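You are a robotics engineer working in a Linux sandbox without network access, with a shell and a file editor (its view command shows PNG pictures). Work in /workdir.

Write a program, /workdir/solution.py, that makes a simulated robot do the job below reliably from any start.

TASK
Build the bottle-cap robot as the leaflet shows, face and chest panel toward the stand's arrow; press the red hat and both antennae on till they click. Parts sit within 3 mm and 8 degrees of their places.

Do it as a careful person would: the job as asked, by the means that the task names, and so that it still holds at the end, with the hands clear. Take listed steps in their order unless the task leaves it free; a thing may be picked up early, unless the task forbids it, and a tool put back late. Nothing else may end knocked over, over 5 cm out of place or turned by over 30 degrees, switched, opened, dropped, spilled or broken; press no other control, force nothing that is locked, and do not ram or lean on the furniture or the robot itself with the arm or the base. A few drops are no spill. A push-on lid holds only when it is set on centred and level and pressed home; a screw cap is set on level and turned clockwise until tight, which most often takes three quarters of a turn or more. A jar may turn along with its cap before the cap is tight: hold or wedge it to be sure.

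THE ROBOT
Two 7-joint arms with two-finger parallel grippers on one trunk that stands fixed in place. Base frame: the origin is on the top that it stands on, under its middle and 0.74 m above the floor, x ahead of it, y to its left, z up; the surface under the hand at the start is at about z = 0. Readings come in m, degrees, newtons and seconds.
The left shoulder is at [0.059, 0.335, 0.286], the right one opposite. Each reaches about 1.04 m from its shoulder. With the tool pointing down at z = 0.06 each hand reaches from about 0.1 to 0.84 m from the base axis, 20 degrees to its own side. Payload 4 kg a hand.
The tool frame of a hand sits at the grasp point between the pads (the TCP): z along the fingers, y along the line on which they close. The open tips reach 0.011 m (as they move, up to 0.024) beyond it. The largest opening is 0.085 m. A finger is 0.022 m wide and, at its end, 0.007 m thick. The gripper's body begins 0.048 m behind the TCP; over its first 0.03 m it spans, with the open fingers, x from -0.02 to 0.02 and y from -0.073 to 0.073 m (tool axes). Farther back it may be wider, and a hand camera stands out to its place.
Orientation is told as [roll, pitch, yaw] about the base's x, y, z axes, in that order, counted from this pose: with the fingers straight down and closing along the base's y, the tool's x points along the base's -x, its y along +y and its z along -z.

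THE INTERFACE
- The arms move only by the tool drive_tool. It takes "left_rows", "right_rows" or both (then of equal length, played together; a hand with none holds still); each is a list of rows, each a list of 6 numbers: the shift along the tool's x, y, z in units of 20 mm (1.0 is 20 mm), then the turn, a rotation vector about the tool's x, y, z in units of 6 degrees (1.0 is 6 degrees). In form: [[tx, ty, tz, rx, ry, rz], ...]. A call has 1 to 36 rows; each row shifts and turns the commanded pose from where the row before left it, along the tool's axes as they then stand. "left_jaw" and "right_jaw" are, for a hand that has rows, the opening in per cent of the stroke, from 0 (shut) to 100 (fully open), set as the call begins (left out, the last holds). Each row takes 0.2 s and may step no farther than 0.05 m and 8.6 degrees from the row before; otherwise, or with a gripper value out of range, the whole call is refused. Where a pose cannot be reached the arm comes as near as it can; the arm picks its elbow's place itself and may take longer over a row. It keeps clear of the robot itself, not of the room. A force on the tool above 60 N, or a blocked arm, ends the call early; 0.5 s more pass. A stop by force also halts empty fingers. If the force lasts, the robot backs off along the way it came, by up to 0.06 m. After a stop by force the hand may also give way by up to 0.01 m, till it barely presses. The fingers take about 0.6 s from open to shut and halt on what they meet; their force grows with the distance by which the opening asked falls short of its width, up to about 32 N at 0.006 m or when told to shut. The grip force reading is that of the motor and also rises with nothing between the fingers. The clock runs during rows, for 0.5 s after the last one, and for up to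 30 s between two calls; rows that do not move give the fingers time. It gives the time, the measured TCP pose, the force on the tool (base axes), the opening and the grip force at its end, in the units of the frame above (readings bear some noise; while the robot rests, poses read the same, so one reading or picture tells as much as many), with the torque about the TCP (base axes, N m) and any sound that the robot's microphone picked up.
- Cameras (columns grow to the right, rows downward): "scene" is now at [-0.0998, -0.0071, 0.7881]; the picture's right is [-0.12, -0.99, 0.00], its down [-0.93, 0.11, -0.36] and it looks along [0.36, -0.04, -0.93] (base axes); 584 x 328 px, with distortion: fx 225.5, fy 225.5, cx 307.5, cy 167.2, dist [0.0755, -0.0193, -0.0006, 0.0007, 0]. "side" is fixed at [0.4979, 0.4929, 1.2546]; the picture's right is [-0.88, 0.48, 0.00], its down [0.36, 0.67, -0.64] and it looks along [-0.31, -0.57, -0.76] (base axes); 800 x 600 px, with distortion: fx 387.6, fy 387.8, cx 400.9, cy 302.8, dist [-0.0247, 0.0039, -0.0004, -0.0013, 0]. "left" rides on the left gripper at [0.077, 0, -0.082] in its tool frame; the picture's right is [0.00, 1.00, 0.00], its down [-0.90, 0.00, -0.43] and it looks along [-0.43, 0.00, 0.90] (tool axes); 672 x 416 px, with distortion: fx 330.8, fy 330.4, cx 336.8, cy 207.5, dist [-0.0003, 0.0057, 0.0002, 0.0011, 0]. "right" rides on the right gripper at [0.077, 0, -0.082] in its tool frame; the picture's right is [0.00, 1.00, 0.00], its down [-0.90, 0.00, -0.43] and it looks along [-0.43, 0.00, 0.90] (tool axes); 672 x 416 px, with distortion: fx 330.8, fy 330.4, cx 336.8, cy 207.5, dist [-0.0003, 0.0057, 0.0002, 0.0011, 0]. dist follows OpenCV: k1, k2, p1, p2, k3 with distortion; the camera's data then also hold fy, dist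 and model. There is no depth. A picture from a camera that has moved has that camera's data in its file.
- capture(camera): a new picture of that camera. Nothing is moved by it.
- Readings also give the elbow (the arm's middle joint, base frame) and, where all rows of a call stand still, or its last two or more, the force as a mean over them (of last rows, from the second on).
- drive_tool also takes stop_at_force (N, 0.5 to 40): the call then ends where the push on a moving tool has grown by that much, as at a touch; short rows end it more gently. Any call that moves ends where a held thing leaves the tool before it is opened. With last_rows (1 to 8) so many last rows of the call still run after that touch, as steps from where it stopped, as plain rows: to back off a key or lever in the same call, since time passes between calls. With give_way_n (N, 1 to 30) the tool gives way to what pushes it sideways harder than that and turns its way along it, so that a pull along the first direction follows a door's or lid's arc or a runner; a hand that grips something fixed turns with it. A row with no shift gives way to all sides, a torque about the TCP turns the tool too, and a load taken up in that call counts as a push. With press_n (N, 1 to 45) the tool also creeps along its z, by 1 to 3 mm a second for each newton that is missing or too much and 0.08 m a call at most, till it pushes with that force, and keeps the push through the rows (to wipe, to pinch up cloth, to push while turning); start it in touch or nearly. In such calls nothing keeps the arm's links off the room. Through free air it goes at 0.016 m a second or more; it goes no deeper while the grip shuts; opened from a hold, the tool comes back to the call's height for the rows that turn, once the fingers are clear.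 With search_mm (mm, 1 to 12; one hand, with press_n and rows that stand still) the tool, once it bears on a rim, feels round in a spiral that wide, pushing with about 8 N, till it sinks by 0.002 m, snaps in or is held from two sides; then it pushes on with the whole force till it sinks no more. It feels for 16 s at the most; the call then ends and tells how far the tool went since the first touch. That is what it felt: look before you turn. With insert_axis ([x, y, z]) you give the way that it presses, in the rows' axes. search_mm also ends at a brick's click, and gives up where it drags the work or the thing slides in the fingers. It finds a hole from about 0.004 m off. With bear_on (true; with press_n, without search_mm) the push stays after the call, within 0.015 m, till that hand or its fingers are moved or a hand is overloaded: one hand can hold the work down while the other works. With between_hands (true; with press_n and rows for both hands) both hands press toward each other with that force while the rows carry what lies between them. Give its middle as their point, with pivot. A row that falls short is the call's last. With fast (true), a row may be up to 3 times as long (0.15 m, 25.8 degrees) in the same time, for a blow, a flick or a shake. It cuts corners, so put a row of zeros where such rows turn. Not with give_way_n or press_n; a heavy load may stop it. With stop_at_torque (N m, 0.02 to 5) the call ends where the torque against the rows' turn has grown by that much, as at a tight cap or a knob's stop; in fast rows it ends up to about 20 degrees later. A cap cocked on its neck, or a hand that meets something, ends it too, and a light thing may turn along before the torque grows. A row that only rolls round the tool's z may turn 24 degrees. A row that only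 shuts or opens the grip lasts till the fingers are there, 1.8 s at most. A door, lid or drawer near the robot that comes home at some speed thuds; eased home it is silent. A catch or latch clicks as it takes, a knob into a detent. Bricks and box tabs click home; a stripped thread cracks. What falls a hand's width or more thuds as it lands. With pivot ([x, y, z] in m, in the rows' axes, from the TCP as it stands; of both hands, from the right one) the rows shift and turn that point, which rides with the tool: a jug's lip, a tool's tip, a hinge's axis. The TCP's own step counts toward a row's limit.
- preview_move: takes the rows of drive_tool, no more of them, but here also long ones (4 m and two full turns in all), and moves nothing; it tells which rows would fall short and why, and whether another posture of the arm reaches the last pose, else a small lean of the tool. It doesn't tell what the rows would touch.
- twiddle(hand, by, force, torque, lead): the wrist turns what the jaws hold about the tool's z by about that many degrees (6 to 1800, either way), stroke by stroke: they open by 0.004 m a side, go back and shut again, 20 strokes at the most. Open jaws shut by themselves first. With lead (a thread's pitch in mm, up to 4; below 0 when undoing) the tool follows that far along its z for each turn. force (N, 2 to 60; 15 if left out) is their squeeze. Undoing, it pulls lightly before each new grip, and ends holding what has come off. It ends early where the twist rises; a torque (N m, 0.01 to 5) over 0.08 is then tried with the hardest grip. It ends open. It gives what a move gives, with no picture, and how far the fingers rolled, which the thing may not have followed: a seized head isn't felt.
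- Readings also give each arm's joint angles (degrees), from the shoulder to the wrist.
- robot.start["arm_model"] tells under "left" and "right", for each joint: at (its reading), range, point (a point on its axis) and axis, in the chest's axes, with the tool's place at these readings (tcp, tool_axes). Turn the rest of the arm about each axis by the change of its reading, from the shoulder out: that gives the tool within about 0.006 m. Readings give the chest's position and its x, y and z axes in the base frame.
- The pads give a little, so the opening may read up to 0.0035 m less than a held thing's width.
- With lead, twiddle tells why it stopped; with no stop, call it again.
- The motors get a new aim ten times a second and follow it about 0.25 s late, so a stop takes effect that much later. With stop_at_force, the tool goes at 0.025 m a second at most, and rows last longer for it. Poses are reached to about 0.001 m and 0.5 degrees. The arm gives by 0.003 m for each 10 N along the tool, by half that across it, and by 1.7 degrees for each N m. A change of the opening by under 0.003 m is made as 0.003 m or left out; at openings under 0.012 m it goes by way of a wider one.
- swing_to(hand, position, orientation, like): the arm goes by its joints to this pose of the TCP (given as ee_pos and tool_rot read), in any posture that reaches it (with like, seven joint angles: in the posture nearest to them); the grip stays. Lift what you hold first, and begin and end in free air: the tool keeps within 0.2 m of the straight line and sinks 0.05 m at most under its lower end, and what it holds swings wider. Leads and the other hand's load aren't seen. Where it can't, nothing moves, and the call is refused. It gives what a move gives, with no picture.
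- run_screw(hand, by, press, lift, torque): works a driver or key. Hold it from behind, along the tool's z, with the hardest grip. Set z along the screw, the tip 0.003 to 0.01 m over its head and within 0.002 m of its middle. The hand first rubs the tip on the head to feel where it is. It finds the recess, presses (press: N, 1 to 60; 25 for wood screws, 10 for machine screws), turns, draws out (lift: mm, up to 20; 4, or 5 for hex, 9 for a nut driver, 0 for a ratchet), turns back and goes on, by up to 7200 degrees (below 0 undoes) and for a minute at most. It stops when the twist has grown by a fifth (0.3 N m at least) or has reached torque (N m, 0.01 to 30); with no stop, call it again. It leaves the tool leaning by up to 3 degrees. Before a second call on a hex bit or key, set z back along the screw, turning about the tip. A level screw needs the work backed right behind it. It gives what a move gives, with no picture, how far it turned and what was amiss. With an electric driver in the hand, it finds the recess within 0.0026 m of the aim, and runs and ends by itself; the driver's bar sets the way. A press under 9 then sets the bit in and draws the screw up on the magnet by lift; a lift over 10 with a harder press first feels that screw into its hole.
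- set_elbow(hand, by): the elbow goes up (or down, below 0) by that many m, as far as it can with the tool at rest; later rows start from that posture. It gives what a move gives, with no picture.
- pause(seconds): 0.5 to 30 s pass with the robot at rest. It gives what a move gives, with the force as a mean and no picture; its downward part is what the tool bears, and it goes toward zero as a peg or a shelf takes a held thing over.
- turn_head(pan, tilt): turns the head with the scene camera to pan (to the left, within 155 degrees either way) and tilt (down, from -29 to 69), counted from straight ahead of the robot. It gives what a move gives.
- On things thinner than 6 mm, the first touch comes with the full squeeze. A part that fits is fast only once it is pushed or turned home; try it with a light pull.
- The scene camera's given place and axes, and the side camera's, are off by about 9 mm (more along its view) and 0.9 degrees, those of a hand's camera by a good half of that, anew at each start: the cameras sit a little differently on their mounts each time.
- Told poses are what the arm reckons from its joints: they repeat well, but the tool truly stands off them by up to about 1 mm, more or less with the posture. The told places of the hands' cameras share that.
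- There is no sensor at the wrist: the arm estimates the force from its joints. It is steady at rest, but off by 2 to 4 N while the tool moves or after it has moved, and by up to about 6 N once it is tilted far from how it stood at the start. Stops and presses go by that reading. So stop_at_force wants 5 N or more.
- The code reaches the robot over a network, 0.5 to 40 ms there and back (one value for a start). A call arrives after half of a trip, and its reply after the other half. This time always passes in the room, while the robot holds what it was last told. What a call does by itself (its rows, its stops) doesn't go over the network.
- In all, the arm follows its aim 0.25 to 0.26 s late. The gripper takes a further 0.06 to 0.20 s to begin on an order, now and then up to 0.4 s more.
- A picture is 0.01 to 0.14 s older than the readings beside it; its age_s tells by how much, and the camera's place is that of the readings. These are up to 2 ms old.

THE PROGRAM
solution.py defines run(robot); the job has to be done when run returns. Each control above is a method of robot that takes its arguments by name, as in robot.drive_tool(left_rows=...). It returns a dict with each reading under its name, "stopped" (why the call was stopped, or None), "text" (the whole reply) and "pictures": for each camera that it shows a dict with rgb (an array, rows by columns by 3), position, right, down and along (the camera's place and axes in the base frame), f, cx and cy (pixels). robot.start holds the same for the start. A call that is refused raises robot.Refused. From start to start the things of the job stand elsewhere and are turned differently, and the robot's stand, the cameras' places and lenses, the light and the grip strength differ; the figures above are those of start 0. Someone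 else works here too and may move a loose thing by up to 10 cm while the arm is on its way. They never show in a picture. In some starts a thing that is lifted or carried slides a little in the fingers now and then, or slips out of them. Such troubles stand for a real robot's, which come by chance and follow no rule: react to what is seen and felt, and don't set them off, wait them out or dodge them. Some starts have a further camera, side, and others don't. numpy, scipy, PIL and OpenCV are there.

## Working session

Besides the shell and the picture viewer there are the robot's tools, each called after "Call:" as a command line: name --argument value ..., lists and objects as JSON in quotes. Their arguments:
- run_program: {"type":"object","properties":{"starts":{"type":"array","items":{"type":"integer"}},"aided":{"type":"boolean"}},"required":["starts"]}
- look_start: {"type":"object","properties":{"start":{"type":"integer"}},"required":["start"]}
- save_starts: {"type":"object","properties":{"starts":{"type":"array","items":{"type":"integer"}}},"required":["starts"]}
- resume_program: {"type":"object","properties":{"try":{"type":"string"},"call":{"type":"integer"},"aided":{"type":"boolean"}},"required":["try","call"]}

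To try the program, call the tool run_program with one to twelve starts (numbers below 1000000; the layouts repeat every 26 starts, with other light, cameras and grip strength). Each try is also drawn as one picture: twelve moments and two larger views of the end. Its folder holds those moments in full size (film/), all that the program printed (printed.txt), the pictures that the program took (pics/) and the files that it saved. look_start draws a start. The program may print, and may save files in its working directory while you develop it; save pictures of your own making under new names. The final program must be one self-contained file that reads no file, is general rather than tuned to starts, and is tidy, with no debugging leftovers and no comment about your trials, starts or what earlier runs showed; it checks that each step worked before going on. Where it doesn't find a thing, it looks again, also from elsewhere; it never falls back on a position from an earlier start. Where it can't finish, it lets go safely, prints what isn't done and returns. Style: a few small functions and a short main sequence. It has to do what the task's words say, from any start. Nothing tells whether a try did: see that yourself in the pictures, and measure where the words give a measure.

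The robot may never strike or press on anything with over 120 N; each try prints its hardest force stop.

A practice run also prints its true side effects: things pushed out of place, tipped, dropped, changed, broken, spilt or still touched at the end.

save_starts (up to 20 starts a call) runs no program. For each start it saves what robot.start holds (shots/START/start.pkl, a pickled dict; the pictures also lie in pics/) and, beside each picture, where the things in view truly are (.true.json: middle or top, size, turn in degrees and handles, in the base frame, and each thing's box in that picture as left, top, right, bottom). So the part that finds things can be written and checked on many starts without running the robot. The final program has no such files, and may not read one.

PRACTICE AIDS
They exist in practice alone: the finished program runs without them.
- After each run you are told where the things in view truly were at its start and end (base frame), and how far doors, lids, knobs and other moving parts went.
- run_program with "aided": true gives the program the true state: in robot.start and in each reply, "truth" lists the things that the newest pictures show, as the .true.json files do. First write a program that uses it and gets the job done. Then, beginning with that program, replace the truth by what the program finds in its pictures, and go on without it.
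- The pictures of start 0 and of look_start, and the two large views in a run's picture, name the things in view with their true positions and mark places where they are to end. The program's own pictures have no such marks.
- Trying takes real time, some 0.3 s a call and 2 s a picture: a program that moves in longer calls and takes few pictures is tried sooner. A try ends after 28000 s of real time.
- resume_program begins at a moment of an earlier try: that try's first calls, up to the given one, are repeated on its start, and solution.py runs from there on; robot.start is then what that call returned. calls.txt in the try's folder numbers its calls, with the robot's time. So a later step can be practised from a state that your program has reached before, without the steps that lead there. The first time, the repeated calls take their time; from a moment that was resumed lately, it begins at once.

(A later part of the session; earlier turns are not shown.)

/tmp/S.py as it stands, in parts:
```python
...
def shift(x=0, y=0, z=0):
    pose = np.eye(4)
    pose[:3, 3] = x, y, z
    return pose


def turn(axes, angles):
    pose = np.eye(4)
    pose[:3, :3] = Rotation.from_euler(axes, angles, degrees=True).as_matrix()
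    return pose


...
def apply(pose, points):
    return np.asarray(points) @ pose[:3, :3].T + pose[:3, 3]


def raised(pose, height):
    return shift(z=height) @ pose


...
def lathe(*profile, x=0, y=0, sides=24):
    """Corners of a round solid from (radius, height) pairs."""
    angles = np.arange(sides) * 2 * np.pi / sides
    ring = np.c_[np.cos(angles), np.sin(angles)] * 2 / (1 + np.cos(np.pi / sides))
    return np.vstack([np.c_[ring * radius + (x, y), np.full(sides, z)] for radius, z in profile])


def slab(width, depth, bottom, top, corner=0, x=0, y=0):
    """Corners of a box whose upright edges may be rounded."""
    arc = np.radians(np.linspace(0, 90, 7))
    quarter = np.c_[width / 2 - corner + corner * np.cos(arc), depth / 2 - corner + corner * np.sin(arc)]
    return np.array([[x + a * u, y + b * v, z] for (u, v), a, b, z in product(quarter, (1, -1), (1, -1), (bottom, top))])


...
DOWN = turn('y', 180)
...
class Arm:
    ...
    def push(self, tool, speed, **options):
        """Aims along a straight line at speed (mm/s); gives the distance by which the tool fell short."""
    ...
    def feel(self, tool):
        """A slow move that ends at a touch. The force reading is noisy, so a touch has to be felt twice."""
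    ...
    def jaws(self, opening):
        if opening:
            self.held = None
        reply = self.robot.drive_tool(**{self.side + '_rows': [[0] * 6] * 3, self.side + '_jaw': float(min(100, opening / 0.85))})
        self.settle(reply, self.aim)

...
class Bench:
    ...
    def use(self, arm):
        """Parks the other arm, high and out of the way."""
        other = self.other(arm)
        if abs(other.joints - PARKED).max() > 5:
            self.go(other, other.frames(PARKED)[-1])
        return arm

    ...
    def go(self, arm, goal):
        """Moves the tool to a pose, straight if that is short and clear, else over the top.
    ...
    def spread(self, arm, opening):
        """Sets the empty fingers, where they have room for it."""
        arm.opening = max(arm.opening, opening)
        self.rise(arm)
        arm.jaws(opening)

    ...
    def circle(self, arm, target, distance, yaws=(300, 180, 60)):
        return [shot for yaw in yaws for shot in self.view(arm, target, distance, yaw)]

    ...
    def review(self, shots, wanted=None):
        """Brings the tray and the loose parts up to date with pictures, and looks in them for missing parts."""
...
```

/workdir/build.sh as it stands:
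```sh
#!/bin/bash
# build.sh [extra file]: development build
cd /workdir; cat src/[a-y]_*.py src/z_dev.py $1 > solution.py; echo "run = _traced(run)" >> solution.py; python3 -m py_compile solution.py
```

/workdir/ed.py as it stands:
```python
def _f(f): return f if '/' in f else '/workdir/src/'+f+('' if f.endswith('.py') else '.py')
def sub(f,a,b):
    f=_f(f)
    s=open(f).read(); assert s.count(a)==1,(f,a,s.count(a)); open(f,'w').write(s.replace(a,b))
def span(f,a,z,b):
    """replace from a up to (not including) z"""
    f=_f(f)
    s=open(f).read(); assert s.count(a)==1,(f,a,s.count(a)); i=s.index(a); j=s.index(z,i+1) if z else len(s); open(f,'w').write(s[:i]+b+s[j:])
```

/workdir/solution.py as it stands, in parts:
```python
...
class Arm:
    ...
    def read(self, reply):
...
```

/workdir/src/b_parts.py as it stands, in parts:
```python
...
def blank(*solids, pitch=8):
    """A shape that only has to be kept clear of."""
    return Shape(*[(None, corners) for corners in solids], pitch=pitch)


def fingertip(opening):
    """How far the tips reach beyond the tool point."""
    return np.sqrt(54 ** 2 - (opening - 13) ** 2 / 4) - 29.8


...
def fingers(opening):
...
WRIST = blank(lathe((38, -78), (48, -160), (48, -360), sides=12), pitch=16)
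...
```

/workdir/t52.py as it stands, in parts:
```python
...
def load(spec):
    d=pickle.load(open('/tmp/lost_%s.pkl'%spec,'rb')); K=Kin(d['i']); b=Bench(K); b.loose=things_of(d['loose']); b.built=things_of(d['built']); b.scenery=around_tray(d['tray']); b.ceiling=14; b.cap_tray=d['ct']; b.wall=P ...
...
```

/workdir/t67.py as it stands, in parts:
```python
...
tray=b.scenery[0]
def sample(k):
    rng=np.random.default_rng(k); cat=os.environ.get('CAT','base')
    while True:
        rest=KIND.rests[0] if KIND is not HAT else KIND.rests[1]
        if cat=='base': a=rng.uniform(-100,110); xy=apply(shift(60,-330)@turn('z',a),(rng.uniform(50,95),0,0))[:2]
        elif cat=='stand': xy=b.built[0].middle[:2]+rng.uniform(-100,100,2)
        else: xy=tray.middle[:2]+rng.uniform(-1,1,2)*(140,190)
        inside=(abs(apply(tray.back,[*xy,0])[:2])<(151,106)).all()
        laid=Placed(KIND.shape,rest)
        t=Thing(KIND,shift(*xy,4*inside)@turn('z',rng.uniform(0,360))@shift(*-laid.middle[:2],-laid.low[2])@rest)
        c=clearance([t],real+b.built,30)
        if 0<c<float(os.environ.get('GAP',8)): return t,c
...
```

```bash
cd /workdir && cut -c1-200 runs/037_start109/log.txt | head -70
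```

```text
[3 1130s #0] ==== STEP 14 antenna
[14 1163s #3] review [0, 1, 2] antenna missing [] tray [ 283.7 -267.2    1.3] yaw -90.2
       antenna [ 104.5 -380.8    5. ] yaw 78.5 tilt 89.5 sup 0.90/188
[14 1163s #3] DRAG antenna [ 104.5 -380.8    5. ] yaw 78.5 tilt 89.5 18.923934657075804 (array([19.6 , -3.99,  0.  ]),)
[20 1185s #3] SNAG the right arm fell short
[21 1186s #3] TAKE antenna right cost 13.0 [ 114.3 -382.8    5. ] yaw 78.5 tilt 89.5 tilt 46/45 w 11.6 open 19.6
[33 1220s #4] SNAG the right arm fell short
[34 1221s #4] TAKE antenna right cost 14.0 [ 114.3 -382.8    5. ] yaw 78.5 tilt 89.5 tilt 46/45 w 11.6 open 19.6
[43 1247s #5] SNAG the right arm fell short
[44 1248s #5] TAKE antenna right cost 15.0 [ 114.3 -382.8    5. ] yaw 78.5 tilt 89.5 tilt 46/45 w 11.6 open 19.6
[53 1274s #6] SNAG the right arm fell short
[54 1275s #6] TAKE antenna right cost 16.0 [ 114.3 -382.8    5. ] yaw 78.5 tilt 89.5 tilt 46/45 w 11.6 open 19.6
[63 1301s #7] SNAG the right arm fell short
[76 1330s #10] review [7, 8, 9] antenna missing [] tray [ 284.  -267.1    1.2] yaw -90.3
       antenna [ 104.3 -380.8    4.7] yaw 78.1 tilt 89.8 sup 0.90/185
[76 1330s #10] SNAG the antenna is not where it was
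[87 1364s #13] review [10, 11, 12] antenna missing [] tray [ 283.6 -267.     1.1] yaw -90.2
       antenna [ 104.5 -380.8    4.8] yaw 78.4 tilt 89.5 sup 0.89/190
[87 1364s #13] DRAG antenna [ 104.5 -380.8    4.8] yaw 78.4 tilt 89.5 22.72472271830073 (array([19.59, -4.02,  0.  ]),)
[92 1398s #13]     drive_tool [] stopped in row 8 (right hand): the force on the tool changed by as much as was asked; the commanded pose now lies on the row's line, as far along as the tool got
[92 1398s #13]   push short 5.5 [0.4 0.  5.5] z 32.0 load 2.4 open 0.0
[93 1399s #13]     drive_tool [] stopped in row 2 (right hand): the force on the tool changed by as much as was asked; the commanded pose now lies on the row's line, as far along as the tool got
[93 1399s #13]   push short 5.6 [-0.3  0.3  5.6] z 32.1 load 3.0 open 0.0
[94 1402s #13]   push short 1.8 [ 0.3 -0.1  1.8] z 31.9 load 5.7 open 0.0
[111 1442s #16] review [13, 14, 15] antenna missing [] tray [ 283.9 -267.1    1.1] yaw -90.3
       antenna [ 113.5 -382.6    4.8] yaw 78.2 tilt 89.5 sup 0.92/187
[126 1486s #19] review [16, 17, 18] antenna missing [] tray [ 284.  -267.1    1.4] yaw -90.3
       antenna [ 113.6 -383.     5.2] yaw 78.3 tilt 89.9 sup 0.90/202
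[126 1486s #19] DRAG antenna [ 113.6 -383.     5.2] yaw 78.3 tilt 89.9 15.36205563470249 (array([ 9.79, -2.02,  0.  ]),)
[129 1514s #19]     drive_tool [] stopped in row 8 (right hand): the force on the tool changed by as much as was asked; the commanded pose now lies on the row's line, as far along as the tool got
[129 1514s #19]   push short 5.2 [ 0.  -0.3  5.2] z 32.0 load 4.1 open 0.0
[130 1515s #19]     drive_tool [] stopped in row 2 (right hand): the force on the tool changed by as much as was asked; the commanded pose now lies on the row's line, as far along as the tool got
[130 1515s #19]   push short 5.3 [ 0.  -0.3  5.3] z 32.1 load 4.1 open 0.0
[131 1517s #19]   push short 1.8 [0.5 0.3 1.7] z 31.8 load 6.9 open 0.0
[147 1555s #22] review [19, 20, 21] antenna missing [] tray [ 284.2 -267.     1.2] yaw -90.4
       antenna [ 118.  -383.6    4.9] yaw 78.5 tilt 89.7 sup 0.90/204
[162 1597s #25] review [22, 23, 24] antenna missing [] tray [ 284.2 -267.2    1.3] yaw -90.3
       antenna [ 118.  -383.7    5. ] yaw 78.3 tilt 89.9 sup 0.93/200
[162 1597s #25] DRAG antenna [ 118.  -383.7    5. ] yaw 78.3 tilt 89.9 13.630986211312134 (array([33.3 , -6.88,  0.  ]),)
[165 1622s #25]     drive_tool [] stopped in row 8 (right hand): the force on the tool changed by as much as was asked; the commanded pose now lies on the row's line, as far along as the tool got
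[165 1622s #25]   push short 5.5 [0.6 0.4 5.4] z 32.0 load 3.3 open 0.0
[166 1623s #25]     drive_tool [] stopped in row 2 (right hand): the force on the tool changed by as much as was asked; the commanded pose now lies on the row's line, as far along as the tool got
[166 1623s #25]   push short 5.5 [-0.3  0.4  5.5] z 32.1 load 1.3 open 0.0
[167 1627s #25]   push short 1.6 [ 0.5 -0.3  1.5] z 31.6 load 10.2 open 0.0
[185 1670s #28] review [25, 26, 27] antenna missing [] tray [ 284.2 -266.8    1.4] yaw -90.3
       antenna [ 134.2 -387.1    5.3] yaw 78.6 tilt 89.8 sup 0.92/206
[185 1670s #28] TAKE antenna right cost 11.4 [ 134.2 -387.1    5.3] yaw 78.6 tilt 89.8 tilt 45/45 w 11.6 open 25.6
[193 1695s #30] review [28, 29] antenna missing [] tray [ 283.6 -265.4   -0.2] yaw -89.7
       antenna [ 134.2 -389.4    6.5] yaw 78.7 tilt 90.4 sup 0.83/175
[195 1698s #30]   push short 0.9 [-0.4 -0.7 -0.4] z 26.3 load 1.3 open 25.9
[197 1705s #30] taken, opening 11.5
[197 1705s #30] LAY DOWN
[200 1711s #30]   push short 0.6 [ 0.2 -0.5 -0.2] z 32.1 load 2.3 open 11.5
[202 1714s #30] TAKE antenna left cost 7.2 [ 333.9 -367.5   12.1] yaw 89.5 tilt 89.8 tilt 45/45 w 11.6 open 25.6
[216 1736s #33] review [30, 31, 32] antenna missing [] tray [ 285.6 -265.1    3.9] yaw -91.0
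       antenna [ 332.8 -365.8   11.9] yaw 88.7 tilt 89.9 sup 0.86/214
[218 1739s #33]   push short 0.5 [ 0.4  0.  -0.3] z 31.8 load 2.2 open 25.9
[220 1742s #33] taken, opening 11.5
[229 1755s #35] held moved [-0.3  0.2 -0.1] [-0.3  0.1  0.3] 0.83/48
[232 1758s #36] locate [33, 34, 35] ['body', 'head']
       stand [326.5  38.4  -1.3] yaw 160.1 tilt 0.2 0.00/0 0.00/0 0.67/13
       body [325.9  39.3  79.8] yaw 161.4 tilt 0.5 0.00/0 0.72/20 0.56/124
       head [324.4  39.3 156.8] yaw 159.7 tilt 0.0 0.62/151 0.79/151 0.67/178
[232 1758s #36] held moved [-0.3  0.2 -0.1] [-0.3  0.1  0.3] 0.81/48
[235 1762s #36]   push short 0.6 [ 0.5 -0.2  0.1] z 221.4 load -1.7 open 11.5
[236 1762s #36]   push short 1.2 [ 0.3 -0.4  1.1] z 220.4 load 1.5 open 11.5
[237 1763s #36]   push short 2.9 [ 0.1 -0.7  2.8] z 220.1 load 6.1 open 11.5
[238 1764s #36]   push short 4.8 [-0.5 -1.5  4.5] z 219.8 load 10.4 open 11.5
[239 1765s #36] pressed False [284.4  43.1 220.7]
[241 1766s #37] held moved [ 0.  -0.1  0. ] [-0.  0.  0.] 0.59/50
```

```bash
cd /workdir && tail -22 runs/037_start109/log.txt | grep -v '^       ' | cut -c1-150; cat > t70.py <<'EOF'
from dev import *
import pickle
parts={'tips':lambda o:blank(*[np.array([[x,s*y,z] for x in (-11,11) for y,z in ((o/2,fingertip(o)),(o/2+7,fingertip(o)),(o/2+13,fingertip(o)-11),(o/2+15,fingertip(o)-40),(o/2,fingertip(o)-40))]) for s in (1,-1)],pitch=4),
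 'fing':lambda o:fingers(round(o)),'palm':lambda o:blank(slab(40,70,-85,-48)),'conn':lambda o:blank(slab(24,40,-125,-75,x=-44)),'cam':lambda o:blank(slab(39,46,-118,-72,x=81)),'mount':lambda o:blank(slab(50,96,-175,-118,x=58)),'wrist':lambda o:WRIST}
seen=set()
for run in sorted(glob.glob('runs/03[367]_*')+glob.glob('runs/02[4-9]_*')):
    if not os.path.exists(run+'/log.pkl'): continue
    d=pickle.load(open(run+'/log.pkl','rb'))
    for i,(name,k,r) in enumerate(d['trace']):
        if "robot's body" not in r['text']: continue
        side='right' if 'right_rows' in k else 'left'
        T=shift(*1000*np.array(r[side+'_ee_pos']))@turn('xyz',r[side+'_tool_rot'])@DOWN; o=1000*r[side+'_opening']
        key=(run,side,*np.round(T[:3,3]/10))
        if key in seen: continue
        seen.add(key)
        out=[]
        for n,f in parts.items():
            p=apply(T,f(o).skin); p=p[p[:,2]<340]
            out.append('%s %3.0f'%(n,min([np.hypot(p[:,0]-60,p[:,1]-y).min() for y in (-330,330)]) if len(p) else 999))
        print(run[5:],i+1,side,T[:3,3].round(),T[:3,2].round(2),' '.join(out),re.search(r'short by [\d.]+',r['text']).group())
EOF
python3 t70.py | head -40
```

```text
[255 1788s #39]   push short 3.4 [0.6 0.9 3.2] z 253.7 load 6.6 open 0.0
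[256 1789s #39]   push short 5.2 [1.3 1.  4.9] z 253.4 load 8.4 open 0.0
[257 1790s #39]     drive_tool ['heard: snap'] None
[257 1790s #39]   push short 6.5 [0.3 1.3 6.4] z 252.9 load 10.7 open 0.0
[258 1790s #39] pressed True [302.8  44.6 253.5]
[265 1797s #41] locate [39, 40] ['stand', 'body', 'head']
[265 1797s #41] in place True [39, 40] [ 0.1 -0.4  0.4] [-0.4  0.1 -0.3] 0.84/47 0.69/43
[275 1825s #44] locate [41, 42, 43] ['stand', 'body', 'head']
[279 1842s #44]   push short 1.1 [-0.3 -0.6 -0.8] z 196.2 load -0.8 open 56.3
[281 1844s #44]   push short 1.1 [-0.3 -0.6 -0.8] z 196.2 load -1.8 open 41.9
[282 1846s #44] SNAG the head does not face the way of the arrow
[293 1875s #47] locate [44, 45, 46] ['stand', 'body', 'head']
[294 1883s #47] END cpu 135 pictures 47
036_start109 27 right [  98. -409.   58.] [ 0.14  0.7  -0.7 ] tips  58 fing  58 palm  92 conn  91 cam 167 mount 177 wrist 108 short by 0.015
037_start109 18 right [  99. -401.  214.] [ 0.14  0.69 -0.71] tips  58 fing  58 palm  78 conn 132 cam  97 mount 111 wrist  99 short by 0.013
037_start109 31 right [ 110. -400.  212.] [ 0.15  0.7  -0.7 ] tips  57 fing  57 palm  84 conn  85 cam 158 mount 167 wrist 101 short by 0.007
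```

```bash
cd /workdir && python3 - <<'EOF'
from ed import sub, span
sub('e_bench','BASE = blank(lathe((56, 0), (62, 160), (62, 340), sides=16))','BASE = blank(lathe((59, 0), (59, 340)))')
span('g_job','''    arm, tool, stroke, bench.loose[-1] = way''','''    bench.spread(arm, 60)
    bench.review(bench.circle(arm, thing.middle, 190)''','''    arm, tool, stroke, moved = way
    bench.failed.append(tool)
    bench.use(arm).jaws(0)
    bench.go(arm, raised(tool, 30))
    if arm.feel(raised(tool, -6)) > 4:
        arm.push(shift(*stroke) @ raised(arm.tool, -2), 10)
        bench.loose[-1] = moved
        bench.failed.pop()
''')
EOF
sed -i 's/^def sample(k):/R=float(os.environ.get("R",59)); b.trunk[:2]=[Placed(blank(lathe((R,0),(R,340))),shift(*a.shoulder[:2])) for a in b.arms]\ndef sample(k):/' t67.py
sed -n '/^def drag/,/^def fetch/p' src/g_job.py
(NP=6 R=62 P=1 GAP=15 CAT=base python3 t67.py 50 | sed 's/^/old: /') & (NP=10 R=59 P=1 GAP=15 CAT=base python3 t67.py 50 | sed 's/^/new: /'); wait
```

```text
def drag(bench, thing):
    """Drags a part out of a tight spot, under the tips of the shut fingers."""
    arm = bench.nearest(thing.middle)[0]
    thing = look_closely(bench, thing, bench.circle(arm, thing.middle, 190))
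    bench.loose.remove(thing)
    cost, *way = way_out(bench, thing)
    bench.loose.append(thing)
    if cost == np.inf:   # the closer look may still have shown a grip
        return
    arm, tool, stroke, moved = way
    bench.failed.append(tool)
    bench.use(arm).jaws(0)
    bench.go(arm, raised(tool, 30))
    if arm.feel(raised(tool, -6)) > 4:
        arm.push(shift(*stroke) @ raised(arm.tool, -2), 10)
        bench.loose[-1] = moved
        bench.failed.pop()
    bench.spread(arm, 60)
    bench.review(bench.circle(arm, thing.middle, 190), thing.kind)


def fetch(bench, step):
old: base Counter({'dead': 29, 'take': 19, 'drag': 2})
new: base Counter({'take': 24, 'drag': 16, 'dead': 10})
```

```bash
cd /workdir && N=145 python3 mkres.py 033_start109 14
```

```text
resume at call 677
```

Call:
resume_program --try "033_start109" --call 677

```text
start 109: the program ran to its end; ended at 1599 s after 192 calls; force stops 0; side effects: none; picture: runs/038_start109/film.png
truly, at the start (base frame, m): robot stand middle [0.324, 0.041, 0.051], turned 161.0 degrees; wide bottle cap middle [0.287, 0.179, 0.011], turned -96.0 degrees; blue leg piece middle [0.189, 0.184, 0.016], turned -96.0 degrees; orange leg piece middle [0.211, 0.393, 0.016], turned -96.0 degrees; robot arm middle [0.229, -0.15, 0.035], turned -90.0 degrees; wide bottle cap middle [0.296, 0.258, 0.011], turned -96.0 degrees; blue leg piece middle [0.204, 0.323, 0.016], turned -96.0 degrees; orange leg piece middle [0.197, 0.254, 0.016], turned -96.0 degrees; robot arm middle [0.099, -0.231, 0.01], turned -158.0 degrees; robot body middle [0.332, -0.203, 0.067], turned -90.0 degrees; bottle cap middle [0.305, 0.348, 0.01], turned -96.0 degrees; robot head middle [0.332, -0.35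, 0.024], turned -90.0 degrees; antenna middle [0.252, -0.38, 0.01], turned -133.0 degrees; antenna middle [0.189, -0.306, 0.01], turned 154.0 degrees; toothpaste cap middle [0.191, -0.364, 0.013], turned 63.0 degrees; robot leaflet middle [0.508, -0.283, 0.133], turned -89.0 degrees
truly, at the end (base frame, m): robot stand middle [0.326, 0.039, 0.051], turned 161.0 degrees; wide bottle cap middle [0.347, 0.032, 0.025], turned -12.0 degrees; orange leg piece middle [0.306, 0.046, 0.068], turned 0.0 degrees; robot arm middle [0.376, 0.022, 0.126], turned -75.0 degrees; wide bottle cap middle [0.306, 0.046, 0.025], turned -24.0 degrees; blue leg piece middle [0.306, 0.046, 0.044], turned -105.0 degrees; robot arm middle [0.278, 0.055, 0.126], turned -81.0 degrees; robot body middle [0.327, 0.039, 0.143], turned 162.0 degrees; robot head middle [0.327, 0.038, 0.177], turned 161.0 degrees; antenna middle [0.348, 0.031, 0.209], turned 46.0 degrees; antenna middle [0.307, 0.045, 0.209], turned -78.0 degrees; toothpaste cap middle [0.327, 0.039, 0.206], turned 29.0 degrees
```

```bash
cd /workdir && grep -v "push short\|drive_tool \[\]" runs/038_start109/log.txt | grep -v '^       [sbh]' | cut -c1-160 | head -60
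```

```text
[3 1130s #0] ==== STEP 14 antenna
[12 1160s #3] review [0, 1, 2] antenna missing [] tray [ 283.7 -267.3    1.4] yaw -90.2
       antenna [ 104.5 -381.     5.1] yaw 78.3 tilt 89.5 sup 0.91/174
[12 1160s #3] DRAG antenna [ 104.5 -381.     5.1] yaw 78.3 tilt 89.5 29.82257621251995 (array([ 9.79, -2.02,  0.  ]),)
[35 1233s #6] review [3, 4, 5] antenna missing [] tray [ 283.9 -266.8    1.2] yaw -90.3
       antenna [ 109.  -381.6    4.8] yaw 77.9 tilt 89.2 sup 0.89/180
[50 1279s #9] review [6, 7, 8] antenna missing [] tray [ 283.8 -267.     1.5] yaw -90.2
       antenna [ 109.1 -382.     5.1] yaw 78.1 tilt 89.7 sup 0.91/197
[50 1279s #9] DRAG antenna [ 109.1 -382.     5.1] yaw 78.1 tilt 89.7 16.800109016267903 (array([19.57, -4.14,  0.  ]),)
[74 1358s #12] review [9, 10, 11] antenna missing [] tray [ 284.1 -267.     1.4] yaw -90.3
       antenna [ 118.4 -383.9    5.2] yaw 78.3 tilt 89.9 sup 0.92/203
[74 1358s #12] TAKE antenna right cost 12.6 [ 118.4 -383.9    5.2] yaw 78.3 tilt 89.9 tilt 45/45 w 11.6 open 19.6
[87 1399s #14] review [12, 13] antenna missing [] tray [ 283.9 -264.9   -0.1] yaw -89.7
       antenna [ 118.4 -385.5    6.2] yaw 78.4 tilt 90.1 sup 0.83/162
[93 1412s #14] taken, opening 11.5
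[93 1412s #14] LAY DOWN
[98 1420s #14] TAKE antenna left cost 7.2 [ 333.9 -367.2   11.8] yaw 89.6 tilt 90.0 tilt 45/45 w 11.6 open 25.6
[112 1443s #17] review [14, 15, 16] antenna missing [] tray [ 285.5 -265.2    4. ] yaw -90.9
       antenna [ 332.7 -365.5   12.4] yaw 89.0 tilt 90.0 sup 0.86/215
[116 1448s #17] taken, opening 11.5
[125 1462s #19] held moved [-0.   0.2  0.2] [-0.   0.1  0. ] 0.86/47
[128 1464s #20] locate [17, 18, 19] ['body', 'head']
[128 1464s #20] held moved [-0.   0.2  0.2] [-0.   0.1  0. ] 0.85/47
[135 1472s #20] pressed False [284.2  42.7 220.9]
[137 1473s #21] held moved [ 0.  -0.   0.1] [-0.  0.  0.] 0.61/47
[144 1479s #23] locate [21, 22] ['body', 'head']
[144 1479s #23] in place True [21, 22] [ 0.5 -0.2  1.5] [-0.6 -0.7 -2.2] 0.86/76 0.78/78
[154 1501s #23]     drive_tool ['heard: snap'] None
[155 1502s #23] pressed True [303.3  43.5 253.3]
[162 1508s #25] locate [23, 24] ['stand', 'body', 'head']
[162 1508s #25] in place True [23, 24] [-0.1  0.2  0.5] [ 0.2 -0.  -0.1] 0.78/47 0.92/42
[173 1541s #28] locate [25, 26, 27] ['stand', 'body', 'head']
[180 1562s #28] SNAG the head does not face the way of the arrow
[191 1591s #31] locate [28, 29, 30] ['stand', 'body', 'head']
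[192 1599s #31] END cpu 55 pictures 31
```

```bash
cd /workdir && python3 - <<'EOF'
from ed import sub
sub('e_bench','''            reason = snag
''','''            reason = snag
            print(f'Trying again: {reason}.')
''')
EOF
rm -rf src_039; cp -r src src_039; cat src/[a-y]_*.py > solution.py; python3 -m py_compile solution.py; python3 -m pyflakes solution.py 2>&1 | head; wc -l solution.py
python3 - <<'EOF'
import ast,re,collections
s=open('/workdir/solution.py').read(); t=ast.parse(s)
names=collections.Counter(re.findall(r'[A-Za-z_]\w*',s))
print('unused:',[n for n in {x.name for x in ast.walk(t) if isinstance(x,(ast.FunctionDef,ast.ClassDef))}|{y.id for x in t.body if isinstance(x,ast.Assign) for z in x.targets for y in ast.walk(z) if isinstance(y,ast.Name)}|{a.asname or a.name for x in t.body if isinstance(x,(ast.Import,ast.ImportFrom)) for a in x.names} if names[n]<2])
print('longest:',sorted(((x.end_lineno-x.lineno+1,x.name) for x in ast.walk(t) if isinstance(x,ast.FunctionDef)),reverse=True)[:6])
print('files/truth:',re.findall(r'\bopen\(|truth|pickle|imwrite|np\.load|json',s))
EOF
grep -n -i "trial\|start [0-9]\|run [0-9]\|debug\|todo" solution.py | head; grep -n "print(" solution.py; sed -n '664,668p' runs/033_start109/calls.txt | cut -c1-260; ls runs/033_start109 | head
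```

```text
python3.13: No module named pyflakes
1676 solution.py
unused: ['run']
longest: [(25, 'thread'), (25, 'take'), (23, 'way_out'), (21, 'survey'), (21, 'set_on'), (21, 'go')]
files/truth: []
557:            trial = middle @ twist(x @ ways) @ rest
558:            return np.concatenate([x, *[misses(e, shot.pixels(apply(trial, e.points)), reach) for shot, e in found if e]])
889:            print(f'Trying again: {reason}.')
1672:        print(f'Not finished: {reason}. Parts not set on: {", ".join(left_out) or "none"}.')
1676:        print(f'The hands are not clear: {reason}.')
664 1103.8 s drive_tool
665 1105.7 s drive_tool
666 1106.8 s drive_tool
667 1110.6 s swing_to
668 1114.4 s swing_to
calls.txt
film
film.png
log.pkl
log.txt
pics
printed.txt
solution.py
```

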